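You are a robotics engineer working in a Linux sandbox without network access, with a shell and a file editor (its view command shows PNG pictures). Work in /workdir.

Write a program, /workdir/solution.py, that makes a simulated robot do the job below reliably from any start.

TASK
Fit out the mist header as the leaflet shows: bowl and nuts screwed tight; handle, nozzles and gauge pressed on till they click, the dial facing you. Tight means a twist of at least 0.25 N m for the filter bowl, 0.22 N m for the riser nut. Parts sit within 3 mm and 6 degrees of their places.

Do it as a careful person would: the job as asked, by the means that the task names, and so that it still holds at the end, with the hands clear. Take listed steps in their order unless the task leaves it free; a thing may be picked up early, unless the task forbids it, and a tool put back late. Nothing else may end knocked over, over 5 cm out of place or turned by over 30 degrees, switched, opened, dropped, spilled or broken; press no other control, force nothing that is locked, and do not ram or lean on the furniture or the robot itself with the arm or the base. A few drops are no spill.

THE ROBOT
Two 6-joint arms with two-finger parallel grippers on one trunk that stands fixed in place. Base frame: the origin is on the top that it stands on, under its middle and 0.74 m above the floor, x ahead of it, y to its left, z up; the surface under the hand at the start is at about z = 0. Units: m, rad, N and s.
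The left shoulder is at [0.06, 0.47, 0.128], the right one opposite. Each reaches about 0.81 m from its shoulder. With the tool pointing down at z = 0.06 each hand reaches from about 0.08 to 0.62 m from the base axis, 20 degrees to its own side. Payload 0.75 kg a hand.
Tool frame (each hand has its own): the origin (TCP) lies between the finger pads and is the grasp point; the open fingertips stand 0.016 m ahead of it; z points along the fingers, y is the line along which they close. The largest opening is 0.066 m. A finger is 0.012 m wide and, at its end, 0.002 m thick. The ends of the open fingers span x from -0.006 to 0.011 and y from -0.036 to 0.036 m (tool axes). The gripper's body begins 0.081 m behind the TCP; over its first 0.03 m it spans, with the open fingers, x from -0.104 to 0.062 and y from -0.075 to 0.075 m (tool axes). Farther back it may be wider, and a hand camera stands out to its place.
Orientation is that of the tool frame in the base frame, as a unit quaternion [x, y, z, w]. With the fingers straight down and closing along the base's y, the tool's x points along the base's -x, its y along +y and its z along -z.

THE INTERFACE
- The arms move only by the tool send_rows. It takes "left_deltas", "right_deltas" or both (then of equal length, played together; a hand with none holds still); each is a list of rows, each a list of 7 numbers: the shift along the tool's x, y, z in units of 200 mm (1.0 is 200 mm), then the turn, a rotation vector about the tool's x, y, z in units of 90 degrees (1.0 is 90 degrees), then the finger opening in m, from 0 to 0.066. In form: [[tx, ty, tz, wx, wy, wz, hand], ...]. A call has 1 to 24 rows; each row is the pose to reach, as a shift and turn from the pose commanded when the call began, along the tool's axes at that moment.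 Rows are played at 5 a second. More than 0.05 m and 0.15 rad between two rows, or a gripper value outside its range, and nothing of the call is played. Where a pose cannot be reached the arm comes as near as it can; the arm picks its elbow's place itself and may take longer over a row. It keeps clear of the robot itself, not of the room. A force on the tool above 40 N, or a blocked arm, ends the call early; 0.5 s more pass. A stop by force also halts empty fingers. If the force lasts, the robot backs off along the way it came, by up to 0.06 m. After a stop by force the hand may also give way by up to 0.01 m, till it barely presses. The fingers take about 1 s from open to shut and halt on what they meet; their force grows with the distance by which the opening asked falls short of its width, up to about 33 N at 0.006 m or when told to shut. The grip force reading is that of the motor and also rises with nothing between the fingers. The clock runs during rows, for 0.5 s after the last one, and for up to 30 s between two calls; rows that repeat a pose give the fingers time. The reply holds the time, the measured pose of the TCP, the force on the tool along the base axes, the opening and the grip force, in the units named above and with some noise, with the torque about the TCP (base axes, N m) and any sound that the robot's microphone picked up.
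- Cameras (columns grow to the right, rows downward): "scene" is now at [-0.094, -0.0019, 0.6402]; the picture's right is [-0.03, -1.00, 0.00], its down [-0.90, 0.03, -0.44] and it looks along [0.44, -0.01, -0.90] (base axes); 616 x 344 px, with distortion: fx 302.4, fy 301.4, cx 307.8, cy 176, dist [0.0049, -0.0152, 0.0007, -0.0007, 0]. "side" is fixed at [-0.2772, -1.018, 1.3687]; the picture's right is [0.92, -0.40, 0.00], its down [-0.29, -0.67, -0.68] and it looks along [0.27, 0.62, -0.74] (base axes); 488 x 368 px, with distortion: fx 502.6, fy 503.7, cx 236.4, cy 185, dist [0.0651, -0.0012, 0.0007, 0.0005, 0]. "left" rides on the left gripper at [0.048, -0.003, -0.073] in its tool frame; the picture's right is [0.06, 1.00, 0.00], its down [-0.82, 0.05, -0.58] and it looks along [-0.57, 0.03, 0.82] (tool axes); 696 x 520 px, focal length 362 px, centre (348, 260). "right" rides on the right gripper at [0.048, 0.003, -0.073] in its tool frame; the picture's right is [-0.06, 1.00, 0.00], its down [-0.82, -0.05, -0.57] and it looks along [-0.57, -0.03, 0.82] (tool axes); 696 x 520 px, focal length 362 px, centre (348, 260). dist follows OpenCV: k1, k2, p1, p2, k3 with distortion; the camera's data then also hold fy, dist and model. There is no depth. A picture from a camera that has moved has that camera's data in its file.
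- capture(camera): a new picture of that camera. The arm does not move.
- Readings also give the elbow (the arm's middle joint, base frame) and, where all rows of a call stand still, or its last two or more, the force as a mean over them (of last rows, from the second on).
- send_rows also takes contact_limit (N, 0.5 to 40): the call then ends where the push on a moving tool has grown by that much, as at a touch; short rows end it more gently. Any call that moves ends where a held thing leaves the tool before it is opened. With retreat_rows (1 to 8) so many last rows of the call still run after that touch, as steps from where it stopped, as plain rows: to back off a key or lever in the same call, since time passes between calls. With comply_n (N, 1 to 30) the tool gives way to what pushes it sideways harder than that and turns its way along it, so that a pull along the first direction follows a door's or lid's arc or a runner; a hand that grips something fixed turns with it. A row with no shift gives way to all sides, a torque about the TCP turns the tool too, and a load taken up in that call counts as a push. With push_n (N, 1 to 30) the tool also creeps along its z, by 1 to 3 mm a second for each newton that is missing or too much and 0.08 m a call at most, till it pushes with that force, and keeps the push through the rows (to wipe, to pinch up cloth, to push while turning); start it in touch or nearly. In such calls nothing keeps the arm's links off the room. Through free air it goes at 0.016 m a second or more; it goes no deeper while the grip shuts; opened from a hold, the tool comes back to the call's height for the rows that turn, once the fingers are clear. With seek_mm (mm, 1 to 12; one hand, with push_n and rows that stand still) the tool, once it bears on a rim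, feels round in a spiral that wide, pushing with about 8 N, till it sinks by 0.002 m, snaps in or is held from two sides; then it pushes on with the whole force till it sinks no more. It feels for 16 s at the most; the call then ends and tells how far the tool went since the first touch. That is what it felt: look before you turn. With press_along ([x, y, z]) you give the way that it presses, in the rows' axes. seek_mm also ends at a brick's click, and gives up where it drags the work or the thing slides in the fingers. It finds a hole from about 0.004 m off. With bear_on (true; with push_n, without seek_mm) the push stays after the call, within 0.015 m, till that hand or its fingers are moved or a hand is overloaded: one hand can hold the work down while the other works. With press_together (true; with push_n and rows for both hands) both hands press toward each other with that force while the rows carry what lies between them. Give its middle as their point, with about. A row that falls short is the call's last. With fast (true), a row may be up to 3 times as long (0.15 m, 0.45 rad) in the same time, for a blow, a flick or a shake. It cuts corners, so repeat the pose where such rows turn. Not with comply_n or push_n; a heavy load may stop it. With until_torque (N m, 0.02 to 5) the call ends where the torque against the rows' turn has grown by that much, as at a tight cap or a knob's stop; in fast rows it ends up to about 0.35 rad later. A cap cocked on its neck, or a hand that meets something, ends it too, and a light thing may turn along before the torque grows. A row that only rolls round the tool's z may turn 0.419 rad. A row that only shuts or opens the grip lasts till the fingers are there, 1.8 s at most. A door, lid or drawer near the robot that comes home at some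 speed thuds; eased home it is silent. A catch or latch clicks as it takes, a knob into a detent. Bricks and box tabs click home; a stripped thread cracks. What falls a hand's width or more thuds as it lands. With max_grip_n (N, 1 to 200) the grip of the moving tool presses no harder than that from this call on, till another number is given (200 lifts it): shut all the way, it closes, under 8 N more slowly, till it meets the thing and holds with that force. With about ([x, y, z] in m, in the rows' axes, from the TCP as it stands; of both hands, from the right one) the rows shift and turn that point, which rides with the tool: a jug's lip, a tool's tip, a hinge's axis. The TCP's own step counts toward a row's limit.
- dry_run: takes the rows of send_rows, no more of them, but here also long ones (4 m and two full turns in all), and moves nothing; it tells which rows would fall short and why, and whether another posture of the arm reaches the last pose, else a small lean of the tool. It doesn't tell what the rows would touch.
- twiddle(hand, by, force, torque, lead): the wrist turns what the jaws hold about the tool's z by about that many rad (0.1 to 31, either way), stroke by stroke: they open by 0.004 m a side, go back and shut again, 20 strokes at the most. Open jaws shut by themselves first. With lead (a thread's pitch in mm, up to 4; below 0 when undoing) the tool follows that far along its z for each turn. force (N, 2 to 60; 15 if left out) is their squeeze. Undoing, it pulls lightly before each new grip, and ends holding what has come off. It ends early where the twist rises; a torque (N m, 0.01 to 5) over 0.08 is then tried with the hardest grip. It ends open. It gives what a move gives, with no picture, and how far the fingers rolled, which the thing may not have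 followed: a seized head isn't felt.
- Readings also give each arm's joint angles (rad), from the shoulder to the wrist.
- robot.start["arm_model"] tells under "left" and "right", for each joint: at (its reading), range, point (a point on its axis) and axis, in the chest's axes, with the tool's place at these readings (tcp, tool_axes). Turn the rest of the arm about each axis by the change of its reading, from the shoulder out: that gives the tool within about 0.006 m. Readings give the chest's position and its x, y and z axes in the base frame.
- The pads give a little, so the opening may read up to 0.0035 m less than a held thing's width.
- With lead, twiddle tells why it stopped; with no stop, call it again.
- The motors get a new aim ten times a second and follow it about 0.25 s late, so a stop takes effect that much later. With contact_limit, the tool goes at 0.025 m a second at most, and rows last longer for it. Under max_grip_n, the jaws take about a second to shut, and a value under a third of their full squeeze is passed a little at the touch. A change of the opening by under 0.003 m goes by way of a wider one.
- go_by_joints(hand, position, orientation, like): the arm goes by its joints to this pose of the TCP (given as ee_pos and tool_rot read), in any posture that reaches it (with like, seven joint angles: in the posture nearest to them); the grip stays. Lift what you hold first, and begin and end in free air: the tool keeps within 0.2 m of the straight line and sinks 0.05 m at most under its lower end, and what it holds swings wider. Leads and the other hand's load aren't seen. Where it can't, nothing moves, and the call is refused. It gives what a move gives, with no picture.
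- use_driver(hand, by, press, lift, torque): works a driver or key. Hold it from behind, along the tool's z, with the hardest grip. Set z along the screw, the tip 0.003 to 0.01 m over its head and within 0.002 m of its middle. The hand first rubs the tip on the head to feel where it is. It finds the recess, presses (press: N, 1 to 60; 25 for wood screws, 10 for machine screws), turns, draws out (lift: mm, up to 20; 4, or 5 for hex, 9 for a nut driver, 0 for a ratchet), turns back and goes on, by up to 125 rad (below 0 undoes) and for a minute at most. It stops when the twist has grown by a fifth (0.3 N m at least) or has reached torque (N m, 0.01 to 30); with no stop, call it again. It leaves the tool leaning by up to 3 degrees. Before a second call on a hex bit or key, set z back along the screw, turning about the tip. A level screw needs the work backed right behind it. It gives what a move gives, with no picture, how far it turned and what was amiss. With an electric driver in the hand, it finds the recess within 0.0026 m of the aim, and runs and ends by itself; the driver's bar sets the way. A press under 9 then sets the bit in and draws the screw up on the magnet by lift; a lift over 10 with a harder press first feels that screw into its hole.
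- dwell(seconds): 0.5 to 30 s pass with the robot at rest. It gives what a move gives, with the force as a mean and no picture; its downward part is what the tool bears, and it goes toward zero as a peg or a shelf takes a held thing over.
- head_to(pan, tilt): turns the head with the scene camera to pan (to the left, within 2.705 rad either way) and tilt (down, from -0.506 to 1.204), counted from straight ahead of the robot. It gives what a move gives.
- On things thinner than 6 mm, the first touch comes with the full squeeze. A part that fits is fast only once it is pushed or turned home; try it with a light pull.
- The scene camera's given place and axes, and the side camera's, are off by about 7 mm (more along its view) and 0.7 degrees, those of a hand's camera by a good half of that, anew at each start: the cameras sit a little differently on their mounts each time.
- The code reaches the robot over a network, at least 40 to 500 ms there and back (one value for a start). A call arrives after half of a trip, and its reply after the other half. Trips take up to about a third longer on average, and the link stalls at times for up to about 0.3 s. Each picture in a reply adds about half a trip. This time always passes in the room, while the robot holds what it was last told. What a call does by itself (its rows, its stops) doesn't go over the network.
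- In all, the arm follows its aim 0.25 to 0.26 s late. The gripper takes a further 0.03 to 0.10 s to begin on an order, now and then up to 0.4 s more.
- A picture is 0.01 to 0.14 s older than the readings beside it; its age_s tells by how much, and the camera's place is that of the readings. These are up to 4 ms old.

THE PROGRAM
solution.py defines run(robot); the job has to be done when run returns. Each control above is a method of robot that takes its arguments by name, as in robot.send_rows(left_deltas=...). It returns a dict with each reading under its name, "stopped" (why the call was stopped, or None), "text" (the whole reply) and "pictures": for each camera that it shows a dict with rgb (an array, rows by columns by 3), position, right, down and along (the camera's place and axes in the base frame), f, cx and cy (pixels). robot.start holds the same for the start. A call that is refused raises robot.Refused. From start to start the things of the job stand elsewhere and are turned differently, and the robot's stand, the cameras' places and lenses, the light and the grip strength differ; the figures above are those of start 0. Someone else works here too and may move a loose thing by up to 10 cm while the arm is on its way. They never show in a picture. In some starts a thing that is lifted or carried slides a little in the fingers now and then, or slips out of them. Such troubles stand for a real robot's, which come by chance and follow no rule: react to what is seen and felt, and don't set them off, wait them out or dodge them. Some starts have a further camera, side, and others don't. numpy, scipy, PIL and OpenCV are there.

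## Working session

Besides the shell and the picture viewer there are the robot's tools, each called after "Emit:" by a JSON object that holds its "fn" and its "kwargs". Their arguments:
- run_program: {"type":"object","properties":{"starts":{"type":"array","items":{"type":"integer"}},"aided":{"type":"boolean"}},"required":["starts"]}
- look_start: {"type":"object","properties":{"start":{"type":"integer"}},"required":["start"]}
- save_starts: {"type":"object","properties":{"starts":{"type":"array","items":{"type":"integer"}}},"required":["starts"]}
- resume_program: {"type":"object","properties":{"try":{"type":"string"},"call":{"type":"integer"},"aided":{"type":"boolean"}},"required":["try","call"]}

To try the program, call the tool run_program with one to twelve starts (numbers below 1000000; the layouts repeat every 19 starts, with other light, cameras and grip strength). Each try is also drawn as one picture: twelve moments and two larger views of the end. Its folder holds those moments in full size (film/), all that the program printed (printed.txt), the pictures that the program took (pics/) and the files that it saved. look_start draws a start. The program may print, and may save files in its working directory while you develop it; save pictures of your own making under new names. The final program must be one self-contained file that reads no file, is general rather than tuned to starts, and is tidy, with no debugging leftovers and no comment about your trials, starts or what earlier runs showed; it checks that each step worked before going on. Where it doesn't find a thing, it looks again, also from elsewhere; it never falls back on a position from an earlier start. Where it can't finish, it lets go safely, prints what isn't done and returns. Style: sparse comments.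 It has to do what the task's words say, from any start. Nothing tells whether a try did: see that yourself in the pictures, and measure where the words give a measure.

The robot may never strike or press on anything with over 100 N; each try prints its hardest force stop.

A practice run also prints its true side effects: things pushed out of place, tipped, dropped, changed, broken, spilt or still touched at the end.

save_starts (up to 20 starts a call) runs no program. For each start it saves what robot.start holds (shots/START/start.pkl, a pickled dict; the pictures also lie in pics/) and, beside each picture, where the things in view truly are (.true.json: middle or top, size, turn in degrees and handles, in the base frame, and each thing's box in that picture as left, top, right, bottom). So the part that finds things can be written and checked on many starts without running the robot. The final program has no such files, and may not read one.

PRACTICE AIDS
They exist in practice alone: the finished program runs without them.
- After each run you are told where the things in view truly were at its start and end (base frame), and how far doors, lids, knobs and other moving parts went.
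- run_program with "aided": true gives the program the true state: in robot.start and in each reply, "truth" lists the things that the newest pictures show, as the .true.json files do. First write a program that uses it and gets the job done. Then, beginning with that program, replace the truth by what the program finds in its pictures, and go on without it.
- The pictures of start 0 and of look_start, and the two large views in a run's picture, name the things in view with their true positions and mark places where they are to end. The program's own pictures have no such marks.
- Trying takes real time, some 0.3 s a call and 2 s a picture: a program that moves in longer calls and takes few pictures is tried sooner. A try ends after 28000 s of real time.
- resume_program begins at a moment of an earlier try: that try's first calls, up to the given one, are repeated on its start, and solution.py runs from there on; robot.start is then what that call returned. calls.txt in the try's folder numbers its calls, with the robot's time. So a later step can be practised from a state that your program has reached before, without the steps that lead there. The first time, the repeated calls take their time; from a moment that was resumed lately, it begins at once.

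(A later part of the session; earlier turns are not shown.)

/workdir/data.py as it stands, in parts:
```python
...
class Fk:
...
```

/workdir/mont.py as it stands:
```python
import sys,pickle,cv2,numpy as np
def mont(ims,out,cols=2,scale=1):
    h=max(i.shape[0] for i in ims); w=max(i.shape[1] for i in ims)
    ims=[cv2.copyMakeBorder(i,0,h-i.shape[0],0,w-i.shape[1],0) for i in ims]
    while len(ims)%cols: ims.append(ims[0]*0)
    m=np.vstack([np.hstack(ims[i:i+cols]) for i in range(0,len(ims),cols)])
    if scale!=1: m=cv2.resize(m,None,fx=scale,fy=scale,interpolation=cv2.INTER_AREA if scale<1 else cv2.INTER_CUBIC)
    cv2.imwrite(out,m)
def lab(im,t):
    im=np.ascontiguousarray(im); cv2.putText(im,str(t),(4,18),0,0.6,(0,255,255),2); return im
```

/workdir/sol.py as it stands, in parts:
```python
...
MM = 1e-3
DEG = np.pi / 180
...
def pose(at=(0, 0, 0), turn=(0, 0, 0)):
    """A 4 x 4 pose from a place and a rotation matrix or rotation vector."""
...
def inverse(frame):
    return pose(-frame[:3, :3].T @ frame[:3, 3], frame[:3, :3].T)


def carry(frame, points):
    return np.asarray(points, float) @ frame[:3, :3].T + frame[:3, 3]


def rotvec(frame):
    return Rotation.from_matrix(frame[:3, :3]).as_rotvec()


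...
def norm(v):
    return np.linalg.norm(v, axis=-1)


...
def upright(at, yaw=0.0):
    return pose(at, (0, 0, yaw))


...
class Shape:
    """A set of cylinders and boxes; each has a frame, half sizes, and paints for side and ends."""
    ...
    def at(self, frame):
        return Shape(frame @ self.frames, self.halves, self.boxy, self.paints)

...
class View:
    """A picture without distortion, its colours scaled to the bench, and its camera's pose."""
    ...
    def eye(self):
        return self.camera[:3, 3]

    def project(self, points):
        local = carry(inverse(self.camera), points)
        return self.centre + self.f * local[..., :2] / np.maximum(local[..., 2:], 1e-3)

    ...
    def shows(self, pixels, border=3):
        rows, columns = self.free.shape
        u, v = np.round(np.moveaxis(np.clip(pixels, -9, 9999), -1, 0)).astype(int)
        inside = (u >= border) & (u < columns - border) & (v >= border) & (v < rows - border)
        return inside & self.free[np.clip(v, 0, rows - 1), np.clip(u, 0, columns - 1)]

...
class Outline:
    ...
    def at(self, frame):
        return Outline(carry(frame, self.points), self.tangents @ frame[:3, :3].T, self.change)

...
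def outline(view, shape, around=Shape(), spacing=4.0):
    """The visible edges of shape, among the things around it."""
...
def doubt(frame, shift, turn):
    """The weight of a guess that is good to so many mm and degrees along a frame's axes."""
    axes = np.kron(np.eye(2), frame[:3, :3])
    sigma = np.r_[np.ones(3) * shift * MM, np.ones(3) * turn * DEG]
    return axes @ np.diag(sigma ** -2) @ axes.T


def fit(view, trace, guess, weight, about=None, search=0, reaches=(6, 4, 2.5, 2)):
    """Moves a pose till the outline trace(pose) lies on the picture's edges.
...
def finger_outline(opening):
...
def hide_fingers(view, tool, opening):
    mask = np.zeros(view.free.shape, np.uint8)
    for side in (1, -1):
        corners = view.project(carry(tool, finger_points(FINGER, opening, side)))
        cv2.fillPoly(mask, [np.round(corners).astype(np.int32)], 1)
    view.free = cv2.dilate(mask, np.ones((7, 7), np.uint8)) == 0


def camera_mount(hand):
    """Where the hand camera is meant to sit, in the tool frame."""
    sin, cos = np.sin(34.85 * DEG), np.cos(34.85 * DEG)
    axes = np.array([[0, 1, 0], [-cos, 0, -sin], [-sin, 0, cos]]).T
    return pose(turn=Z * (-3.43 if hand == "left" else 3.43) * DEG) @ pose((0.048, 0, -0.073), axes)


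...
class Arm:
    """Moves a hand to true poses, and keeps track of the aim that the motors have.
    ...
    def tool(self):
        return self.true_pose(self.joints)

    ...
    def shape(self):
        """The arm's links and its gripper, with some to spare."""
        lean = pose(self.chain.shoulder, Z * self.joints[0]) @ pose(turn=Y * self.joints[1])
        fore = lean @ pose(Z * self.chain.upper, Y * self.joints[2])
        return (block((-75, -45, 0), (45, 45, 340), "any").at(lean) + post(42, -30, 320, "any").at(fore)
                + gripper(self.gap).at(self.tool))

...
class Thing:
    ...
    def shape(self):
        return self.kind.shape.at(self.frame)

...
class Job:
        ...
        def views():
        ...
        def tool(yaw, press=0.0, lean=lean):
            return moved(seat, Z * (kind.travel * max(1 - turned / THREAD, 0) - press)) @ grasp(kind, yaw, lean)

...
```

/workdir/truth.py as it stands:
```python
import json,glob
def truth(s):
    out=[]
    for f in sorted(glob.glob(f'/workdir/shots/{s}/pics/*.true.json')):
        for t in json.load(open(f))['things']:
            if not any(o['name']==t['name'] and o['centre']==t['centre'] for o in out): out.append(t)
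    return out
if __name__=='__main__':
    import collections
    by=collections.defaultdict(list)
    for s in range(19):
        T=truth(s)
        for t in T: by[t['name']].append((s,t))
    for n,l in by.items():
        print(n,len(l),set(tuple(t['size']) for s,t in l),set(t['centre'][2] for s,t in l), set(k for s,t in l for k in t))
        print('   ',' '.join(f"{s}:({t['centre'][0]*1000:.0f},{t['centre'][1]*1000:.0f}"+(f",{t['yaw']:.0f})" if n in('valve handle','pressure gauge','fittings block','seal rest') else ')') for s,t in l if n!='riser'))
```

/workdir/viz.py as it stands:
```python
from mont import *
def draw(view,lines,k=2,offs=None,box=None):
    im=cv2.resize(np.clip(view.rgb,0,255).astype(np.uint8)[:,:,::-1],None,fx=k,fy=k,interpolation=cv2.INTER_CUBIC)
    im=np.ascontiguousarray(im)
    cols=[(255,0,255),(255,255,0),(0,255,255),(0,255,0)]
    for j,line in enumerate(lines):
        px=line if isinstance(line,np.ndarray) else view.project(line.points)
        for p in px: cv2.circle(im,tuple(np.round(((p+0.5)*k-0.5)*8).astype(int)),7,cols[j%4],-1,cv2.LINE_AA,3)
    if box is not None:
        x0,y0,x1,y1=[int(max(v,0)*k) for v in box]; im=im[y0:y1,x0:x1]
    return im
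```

```bash
cd /workdir && cat > rv.py <<'E'
"""recorded views of a run"""
from data import *
from viz import *
def load(run):
    r=pickle.load(open(f'/workdir/runs/{run}/rec.pkl','rb')); vs=pickle.load(open(f'/workdir/runs/{run}/views.pkl','rb'))
    return r,vs
def view_of(r,w):
    rep=r['calls'][w['call']-1][2]; v=View(rep['pictures'][w['hand']]); v.camera=w['camera']; hide_fingers(v,w['camera']@inverse(w['mount']),w['gap']); v.truth=rep.get('truth'); return v
E
cat > t1.py <<'E'
from rv import *
ims=[]
for run in ('016_start6','016_start10','016_start2'):
    r,vs=load(run)
    for h in ('left','right'):
        a=Arm(Fk(r['start']),h); pics=[(r['start']['pictures'][h],a.gap)]+[(r['calls'][w['call']-1][2]['pictures'][h],w['gap']) for w in vs if w['hand']==h and not w['load']][:9]
        for i,(p,g) in enumerate(pics):
            view=View(p); view.camera=camera_mount(h)
            f=fit(view, finger_outline(g).at, np.eye(4), doubt(np.eye(4), 4, 0.4),about=view.eye, search=36, reaches=(10, 6, 4, 2.5, 2))
            d=inverse(camera_mount(h))@inverse(f.frame)@view.camera
            print(run,h,i,'%.0f'%(g*1e3),'%.2f'%f.share,d[:3,3]/MM,rotvec(d)/DEG)
            if run=='016_start6' and h=='left' and i<2: ims.append(draw(view,[finger_outline(g).at(f.frame)],1))
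mont(ims,'view/a.png')
E
python3 t1.py
```

```text
016_start6 left 0 66 0.69 [-2.15  2.57 -3.53] [-0.14 -0.04 -0.13]
016_start6 left 1 66 0.63 [-1.64  2.41 -2.86] [-0.13 -0.23 -0.08]
016_start6 left 2 66 0.65 [0.85 0.63 2.6 ] [-0.23 -0.74  0.42]
016_start6 left 3 66 0.76 [1.26 0.62 2.89] [-0.17 -0.94  0.4 ]
016_start6 left 4 66 0.73 [-2.16  2.67 -3.8 ] [-0.12 -0.08 -0.14]
016_start6 left 5 66 0.72 [-2.07  2.49 -3.51] [-0.19 -0.09 -0.13]
016_start6 left 6 66 0.71 [1.07 0.66 2.58] [-0.21 -0.86  0.41]
016_start6 left 7 66 0.73 [-2.21  2.58 -3.7 ] [-0.16 -0.06 -0.15]
016_start6 left 8 66 0.73 [-2.23  2.57 -3.69] [-0.18 -0.03 -0.14]
016_start6 left 9 66 0.73 [-2.21  2.6  -3.71] [-0.15 -0.05 -0.15]
016_start6 right 0 66 0.98 [-1.07 -0.19 -2.28] [-0.03 -0.3  -0.13]
016_start6 right 1 66 0.95 [-1.02 -0.15 -2.32] [-0.02 -0.33 -0.12]
016_start6 right 2 66 0.81 [-1.02 -0.15 -2.34] [-0.03 -0.33 -0.13]
016_start6 right 3 66 0.99 [-0.94 -0.16 -2.34] [-0.03 -0.37 -0.13]
016_start10 left 0 66 0.96 [-3.68 -1.66 -0.43] [-0.31  0.29 -0.28]
016_start10 left 1 66 0.93 [-3.63 -1.68 -0.46] [-0.32  0.27 -0.27]
016_start10 left 2 66 0.98 [-3.7  -1.74 -0.4 ] [-0.35  0.32 -0.25]
016_start10 left 3 66 0.84 [-3.64 -1.67 -0.45] [-0.31  0.27 -0.26]
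016_start10 left 4 66 0.98 [-3.73 -1.73 -0.42] [-0.35  0.33 -0.26]
016_start10 left 5 66 0.99 [-3.61 -1.74 -0.48] [-0.37  0.26 -0.26]
016_start10 left 6 66 0.95 [-3.7  -1.74 -0.49] [-0.37  0.32 -0.24]
016_start10 left 7 41 0.90 [-3.73 -1.81 -0.54] [-0.43  0.34 -0.3 ]
016_start10 left 8 41 0.91 [-3.75 -1.79 -0.56] [-0.43  0.36 -0.27]
016_start10 left 9 41 0.97 [-3.83 -1.7  -0.18] [-0.33  0.39 -0.35]
016_start10 right 0 66 0.93 [ 2.66  1.95 -2.35] [-0.13 -0.49  0.09]
016_start10 right 1 66 0.94 [ 2.75  1.96 -2.36] [-0.12 -0.53  0.11]
016_start10 right 2 66 0.93 [ 2.67  1.88 -2.32] [-0.16 -0.5   0.08]
016_start10 right 3 66 0.99 [ 2.75  1.91 -2.36] [-0.16 -0.53  0.09]
016_start10 right 4 28 0.99 [ 2.89  1.82 -2.48] [-0.25 -0.63  0.16]
016_start10 right 5 28 0.97 [ 2.89  1.8  -2.47] [-0.26 -0.63  0.16]
016_start10 right 6 28 0.97 [ 2.72  1.92 -2.08] [-0.11 -0.54  0.12]
016_start10 right 7 28 0.99 [ 2.89  1.7  -2.02] [-0.25 -0.64  0.15]
016_start10 right 8 28 0.94 [ 2.86  1.67 -1.99] [-0.27 -0.62  0.17]
016_start10 right 9 28 0.99 [ 2.86  1.74 -2.05] [-0.25 -0.62  0.16]
016_start2 left 0 66 0.97 [-0.76  1.62  0.21] [ 0.39  0.35 -0.1 ]
016_start2 left 1 66 0.94 [-0.8   1.58  0.2 ] [ 0.36  0.37 -0.11]
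016_start2 left 2 66 0.95 [-0.86  1.56  0.23] [ 0.36  0.41 -0.1 ]
016_start2 left 3 66 0.98 [-0.84  1.59  0.21] [ 0.37  0.39 -0.11]
016_start2 left 4 66 0.93 [-0.81  1.54  0.21] [ 0.33  0.38 -0.1 ]
016_start2 left 5 66 0.93 [-0.86  1.54  0.18] [ 0.33  0.4  -0.11]
016_start2 left 6 66 0.97 [-0.85  1.6   0.2 ] [ 0.38  0.4  -0.1 ]
016_start2 left 7 41 0.86 [-0.79  1.22  0.8 ] [ 0.19  0.37 -0.14]
016_start2 left 8 41 0.94 [-0.85  1.34  0.78] [ 0.26  0.41 -0.14]
016_start2 left 9 41 0.97 [-0.92  1.46  0.58] [ 0.32  0.46 -0.14]
016_start2 right 0 66 0.95 [3.17 4.93 2.19] [ 0.15 -0.14 -0.05]
016_start2 right 1 66 0.84 [3.17 4.92 2.17] [ 0.13 -0.14 -0.05]
016_start2 right 2 66 0.89 [3.15 4.92 2.18] [ 0.14 -0.12 -0.04]
016_start2 right 3 66 0.99 [3.22 4.92 2.16] [ 0.13 -0.16 -0.06]
016_start2 right 4 28 0.89 [3.31 4.85 2.05] [ 0.04 -0.24  0.01]
016_start2 right 5 28 0.85 [3.32 4.79 2.12] [ 0.01 -0.25  0.02]
016_start2 right 6 28 0.93 [3.27 4.75 2.39] [ 0.03 -0.22  0.01]
016_start2 right 7 28 0.91 [3.31 4.72 2.45] [ 0.02 -0.25  0.01]
016_start2 right 8 28 0.91 [3.31 4.75 2.41] [ 0.03 -0.25  0.01]
016_start2 right 9 28 0.96 [3.29 4.82 2.37] [ 0.08 -0.24  0.03]
```

View /workdir/view/a.png

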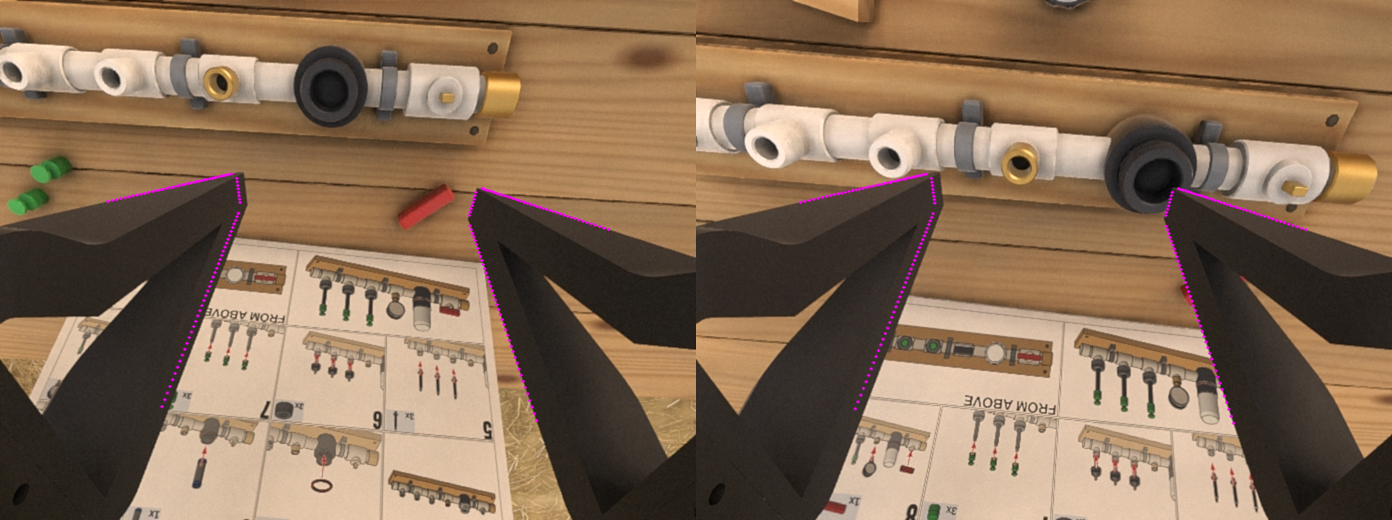

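```bash
cd /workdir && cat > t1.py <<'E'
from rv import *
import itertools,time
r,vs=load('016_start6'); h='left'
p=r['start']['pictures'][h]; print({k:v for k,v in p.items() if k!='rgb'}, r['start']['left_finger_gap'])
view=View(p); view.camera=camera_mount(h); out=[]
t=time.time()
for s in itertools.product((-4,0,4),repeat=3):
    g=pose(view.camera[:3,:3]@np.array(s)*MM)
    f=fit(view, finger_outline(.0659).at, g, doubt(np.eye(4), 6, 0.4),about=view.eye, search=20, reaches=(10, 6, 4, 2.5, 2))
    d=inverse(camera_mount(h))@inverse(f.frame)@view.camera
    out.append((f.share,f)); print(s,'%.2f'%f.share,d[:3,3]/MM,rotvec(d)/DEG)
print(time.time()-t)
f=max(out,key=lambda o:o[0])[1]
cv2.imwrite('view/a.png',draw(view,[finger_outline(.0659).at(f.frame)],3,box=(90,150,630,430)))
E
python3 t1.py
```

```text
{'position': array([0.26, 0.18, 0.35]), 'right': array([-0.05,  1.  ,  0.02]), 'down': array([0.82, 0.04, 0.57]), 'along': array([ 0.56,  0.04, -0.82]), 'f': 362.0, 'cx': 348.0, 'cy': 260.0, 'age_s': 0.03} 0.0661
(-4, -4, -4) 0.69 [-1.84  2.37 -2.7 ] [-0.13 -0.14 -0.12]
(-4, -4, 0) 0.69 [-2.49  2.73 -3.92] [-0.13  0.03 -0.21]
(-4, -4, 4) 0.97 [-3.64  3.49 -6.34] [-0.11  0.23 -0.45]
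(-4, 0, -4) 0.69 [-1.42  2.11 -1.91] [-0.14 -0.25 -0.06]
(-4, 0, 0) 0.69 [-2.18  2.55 -3.31] [-0.13 -0.05 -0.17]
(-4, 0, 4) 0.97 [-3.64  3.48 -6.33] [-0.12  0.23 -0.45]
(-4, 4, -4) 0.65 [-0.28  1.33  0.46] [-0.19 -0.5   0.17]
(-4, 4, 0) 0.28 [ 2.57  2.75 -6.49] [-0.05 -0.07  0.1 ]
(-4, 4, 4) 0.27 [-0.57 -4.05 -4.64] [ 0.02 -0.08 -0.07]
(0, -4, -4) 0.69 [-1.89  2.38 -2.77] [-0.13 -0.13 -0.13]
(0, -4, 0) 0.69 [-2.58  2.77 -4.07] [-0.13  0.05 -0.22]
(0, -4, 4) 0.97 [-3.64  3.49 -6.33] [-0.11  0.23 -0.45]
(0, 0, -4) 0.69 [-2.26  2.56 -3.37] [-0.14 -0.01 -0.17]
(0, 0, 0) 0.69 [-2.53  2.73 -3.96] [-0.14  0.04 -0.2 ]
(0, 0, 4) 0.97 [-3.65  3.48 -6.33] [-0.12  0.23 -0.45]
(0, 4, -4) 0.69 [-1.66  2.23 -2.33] [-0.15 -0.18 -0.09]
(0, 4, 0) 0.50 [-2.7  -1.85 -0.97] [-0.16 -0.13 -0.19]
(0, 4, 4) 0.97 [-3.65  3.48 -6.33] [-0.12  0.23 -0.45]
(4, -4, -4) 0.70 [-2.51  2.71 -3.88] [-0.14  0.04 -0.21]
(4, -4, 0) 0.69 [-2.69  2.83 -4.27] [-0.13  0.07 -0.23]
(4, -4, 4) 0.97 [-3.65  3.49 -6.33] [-0.11  0.24 -0.45]
(4, 0, -4) 0.69 [-2.23  2.55 -3.34] [-0.14 -0.03 -0.17]
(4, 0, 0) 0.69 [-2.65  2.79 -4.15] [-0.14  0.07 -0.22]
(4, 0, 4) 0.97 [-3.65  3.48 -6.33] [-0.12  0.24 -0.45]
(4, 4, -4) 0.70 [-2.39  2.63 -3.61] [-0.14  0.03 -0.19]
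(4, 4, 0) 0.49 [-2.75 -1.45 -1.37] [-0.16 -0.12 -0.2 ]
(4, 4, 4) 0.97 [-3.65  3.48 -6.33] [-0.12  0.24 -0.45]
0.636089563369751
```

View /workdir/view/a.png

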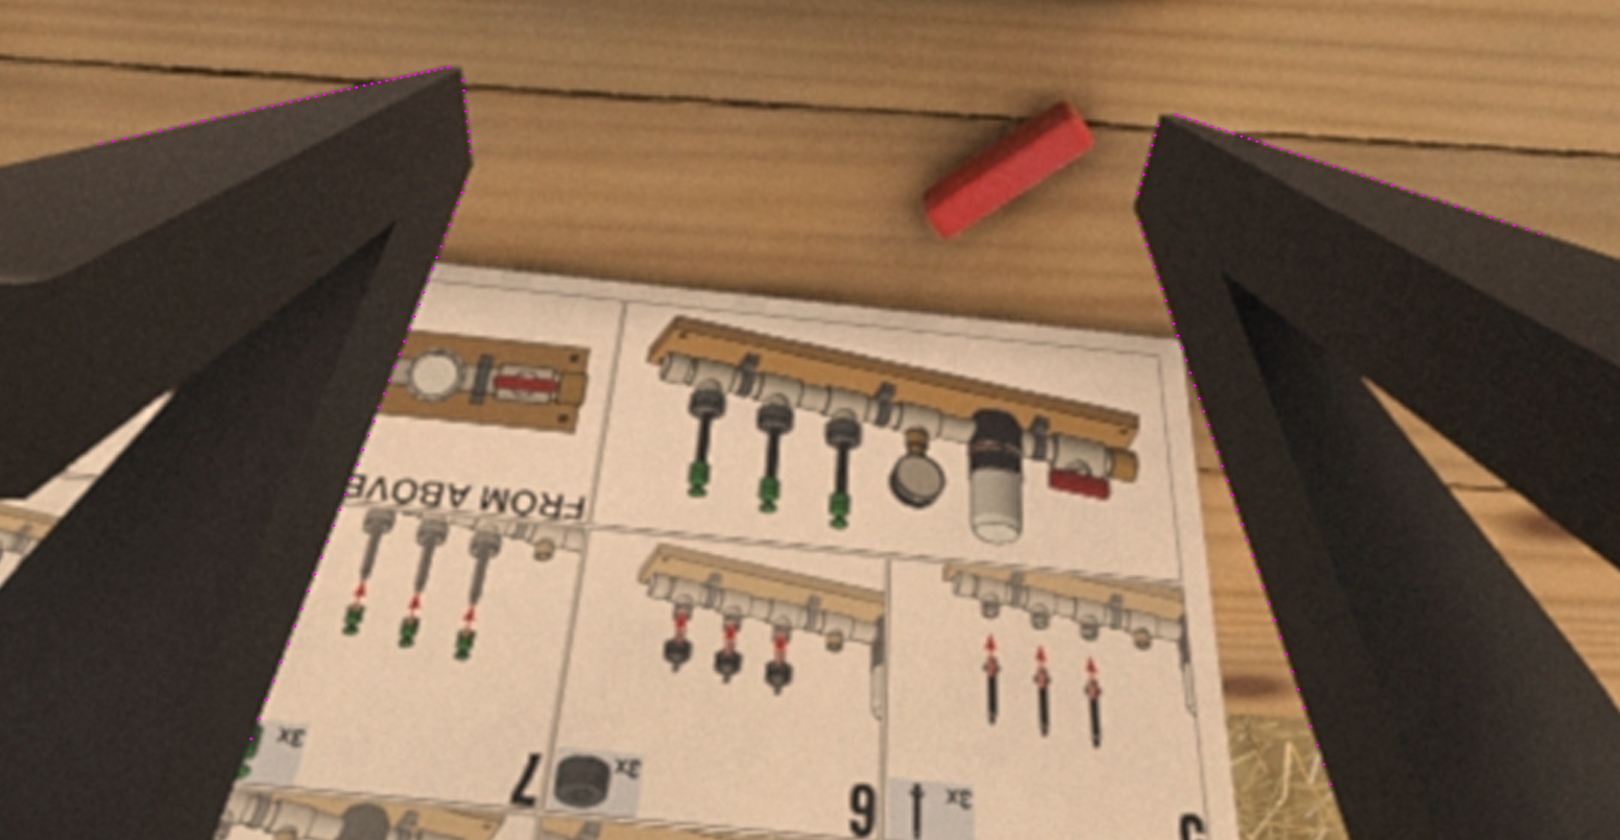

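```bash
cd /workdir && cat > t2.py <<'E'
from rv import *
import sys
run=sys.argv[1]; calls=[int(c) for c in sys.argv[3:]]; k=float(sys.argv[2])
r,vs=load(run); ims=[]
import re
H=[l for l in open(f'runs/{run}/log.txt') if ' header ' in l][0]; h=np.array(re.findall(r'-?\d+\.\d*',H.split('header')[1]),float); H=pose(h[:3]*MM,h[3:]*DEG)
K={k.name:k for k in STEPS}
for i,w in enumerate(vs):
    if w['call'] in calls:
        v=view_of(r,w); tool=w['camera']@inverse(w['mount']); L=[]; held=Shape()
        if w['load']:
            nx=vs[i+1] if i+1<len(vs) and vs[i+1]['load'] else w
            held=K[w['load']].shape.at(tool@nx['held']); L=[outline(v,held)]
        L.append(outline(v,HEADER.at(H),held))
        ims.append(lab(draw(v,L,k),w['call']))
mont(ims,'view/a.png')
E
python3 t2.py 016_start10 1.3 639 647 652 659
```

```text
(no output)
```

View /workdir/view/a.png

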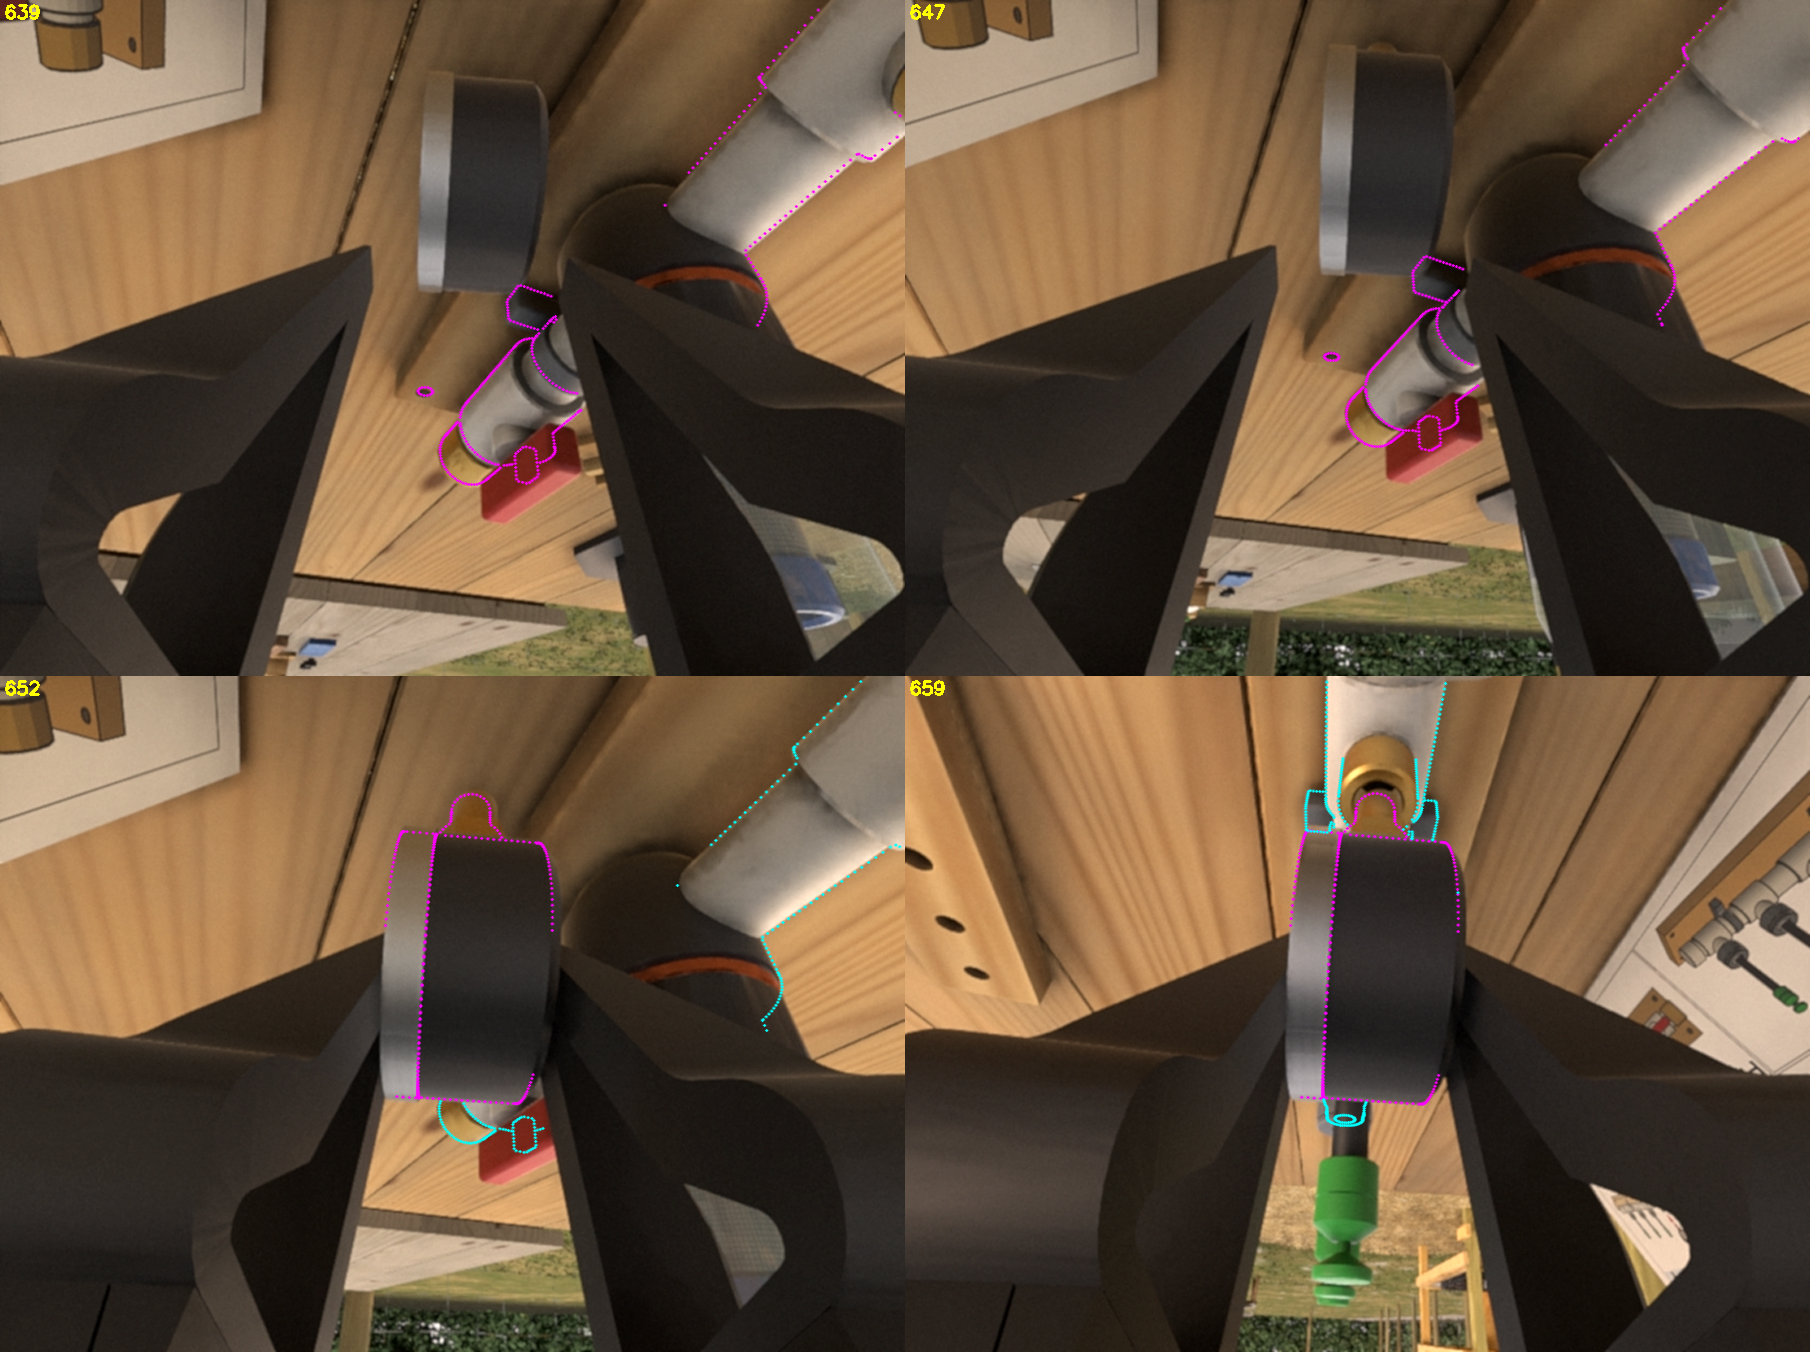

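```bash
cd /workdir && cat > t3.py <<'E'
from rv import *
import sys,re
def hdr(run):
    H=[l for l in open(f'runs/{run}/log.txt') if ' header ' in l][0]; h=np.array(re.findall(r'-?\d+\.\d*',H.split('header')[1]),float); return pose(h[:3]*MM,h[3:]*DEG)
def crop(v,L,at,size=.03,out=420):
    c=v.project(at); s=size*v.f/norm(at-v.eye); k=out/2/s
    im=draw(v,L,k); x,y=((c+.5)*k).astype(int); im=cv2.copyMakeBorder(im,out,out,out,out,0); return im[y+out//2:y+out//2+out,x+out//2:x+out//2+out]
if __name__=='__main__':
  ims=[]
  for run in ('016_start10','016_start2'):
    r,vs=load(run); H=hdr(run); at=carry(H,(GAUGE_X*MM,0,.07))
    c=[]
    for w in vs:
        d=norm(w['camera'][:3,3]-at)
        if d<.2:
            v=view_of(r,w)
            if v.shows(v.project(at),20): c.append((d,w['call'],v))
    c.sort(key=lambda c:c[0])
    for d,n,v in c[:6]: ims.append(lab(crop(v,[outline(v,HEADER.at(H),spacing=2)],at,.022),n))
  mont(ims,'view/a.png',4)
E
python3 t3.py
```

```text
(no output)
```

View /workdir/view/a.png

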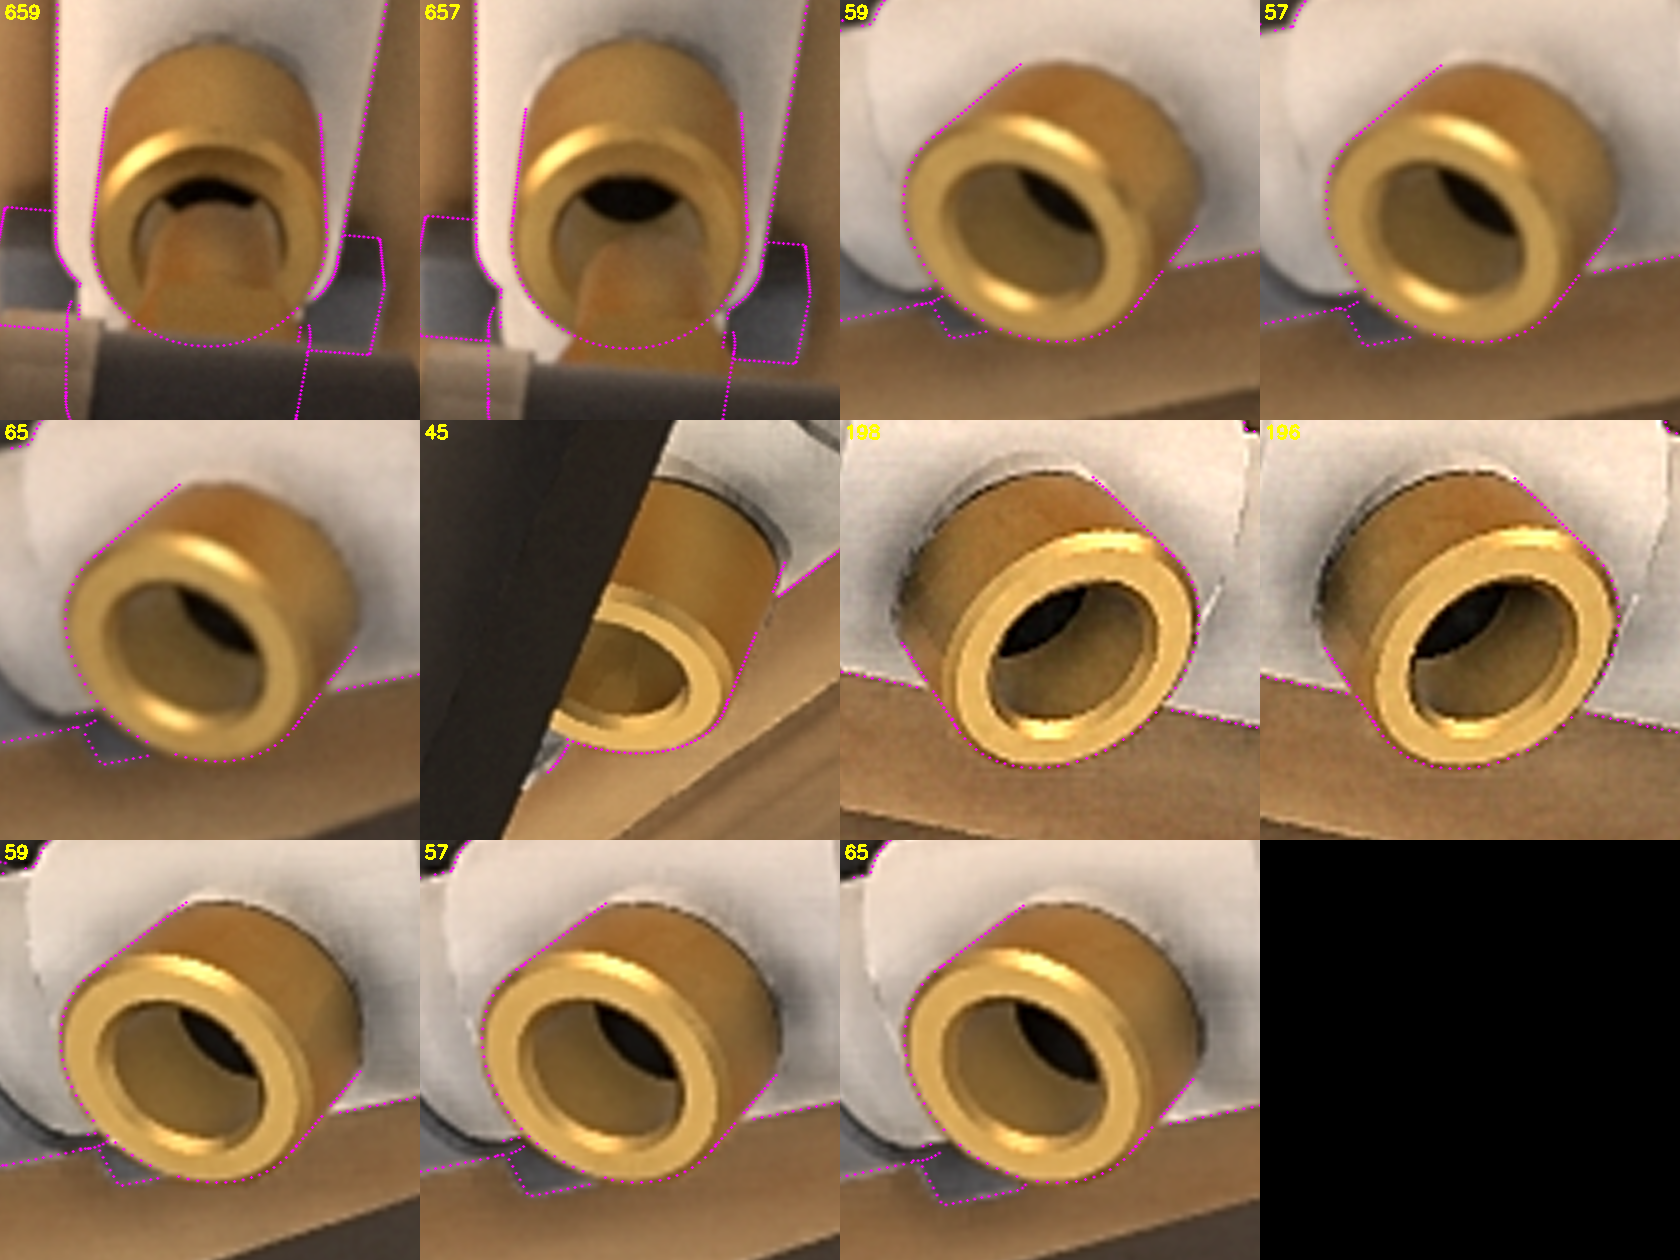

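```bash
cd /workdir && cat bundle.py | head -70; cat > t4.py <<'E'
from t3 import *
def true_frame(t,H,Ht):
    return H@inverse(Ht)@upright((*t['centre'][:2],t['foot_top_z'][0]),t['yaw']*DEG)
if __name__=='__main__':
  kind=globals()[sys.argv[1]]; ims=[]
  for run in sys.argv[3:]:
    r,vs=load(run); H=hdr(run); Ht=Hs[int(run.split('start')[1])%19]; c=[]
    for w in vs:
        rep=r['calls'][w['call']-1][2]
        for t in rep.get('truth') or []:
            if NAMES.get(t['name']) is kind:
                f=true_frame(t,H,Ht); d=norm(w['camera'][:3,3]-f[:3,3])
                if d<.19:
                    v=view_of(r,w)
                    if v.shows(v.project(carry(f,Z*kind.height/2)),20): c.append((d,w['call'],v,f))
    c.sort(key=lambda c:c[0]); n=int(sys.argv[2])
    for d,n,v,f in c[::max(len(c)//n,1)][:n]: ims.append(lab(crop(v,[outline(v,kind.shape.at(f),spacing=2)],carry(f,Z*kind.height/2),max(kind.radius,kind.height/2)*1.5),n))
  mont(ims,'view/a.png',4)
E
python3 t4.py NUT 6 016_start10 016_start2
```

```text
from sol import *
from scipy.spatial import cKDTree
def bundle(model,P,fixed,views,frames,around=None,reaches=(6,4,2.5,2,2),psig=3.0,spacing=4.0,posew=None):
    names=[k for k in P if k not in fixed]; P=dict(P); Pin=dict(P); frames=list(frames); m=len(names); f0=list(frames)
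    for reach in reaches:
        base=model(P); pert=[model({**P,k:P[k]+0.1}) for k in names]; rows=[]
        for i,(v,T) in enumerate(zip(views,frames)):
            sh=base.at(T); L=outline(v,sh,around[i] if around else Shape(),spacing=spacing)
            step=spacing*norm(sh.frames[:,:3,3]-v.eye).min()/v.f; p,t,so=sh.edges(v.eye,step); so=so[cKDTree(np.hstack([p,t*1e-3])).query(np.hstack([L.points,L.tangents*1e-3]))[1]]
            loc=np.einsum('nij,ni->nj',sh.frames[so,:3,:3],L.points-sh.frames[so,:3,3])/sh.halves[so]
            o,w=find_edges(v,L,reach); J=slopes(v,L,L.points.mean(0)); K=[]
            for q in pert:
                q=q.at(T); d=np.einsum('nij,nj->ni',q.frames[so,:3,:3],loc*q.halves[so])+q.frames[so,:3,3]-L.points; K.append((J[:,:3]*d).sum(1)/0.1)
            rows.append((o,w,J,np.array(K).T,L.points.mean(0)))
        dp=np.zeros(m); dx=np.zeros((len(views),6)); sc=0.25*reach+0.2
        for soft in (3,2,1.5,1,1,1):
            N=m+6*len(views); A=np.zeros((N,N)); b=np.zeros(N)
            A[:m,:m]+=np.eye(m)/psig**2; b[:m]+=np.array([Pin[k]-P[k] for k in names])/psig**2
            for i,(o,w,J,K,c) in enumerate(rows):
                r=o-J@dx[i]-K@dp; ww=w/(1+(r/(soft*sc))**2)**2; M=np.hstack([K,J]); idx=np.r_[:m,m+6*i:m+6*i+6]
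                A[np.ix_(idx,idx)]+=M.T@(M*ww[:,None]); b[idx]+=M.T@(ww*o)
                W=posew[i] if posew else doubt(np.eye(4),5,3)
                A[np.ix_(idx[m:],idx[m:])]+=W
                if posew: b[idx[m:]]-=W@np.r_[carry(frames[i]@inverse(f0[i]),c)-c,rotvec(frames[i]@inverse(f0[i]))]
            x=np.linalg.solve(A,b); dp=x[:m]; dx=x[m:].reshape(-1,6)
        for k,d in zip(names,dp): P[k]+=d
        frames=[twist(d[:3],d[3:],r[4])@T for d,r,T in zip(dx,rows,frames)]
        r=np.concatenate([(o-J@dx[i]-K@dp)[w>0.25] for i,(o,w,J,K,c) in enumerate(rows)]); n=sum(len(r_[0]) for r_ in rows)
    print('median',np.median(np.abs(r)),'share',(np.abs(r)<1.2).sum()/n)
    sd=np.sqrt(np.diag(np.linalg.inv(A))[:m])
    print(' '.join(f'{k}={P[k]:.2f}'+('' if s<0.15 else f'(±{s:.1f})') for k,s in zip(names,sd)))
    return P,frames
```

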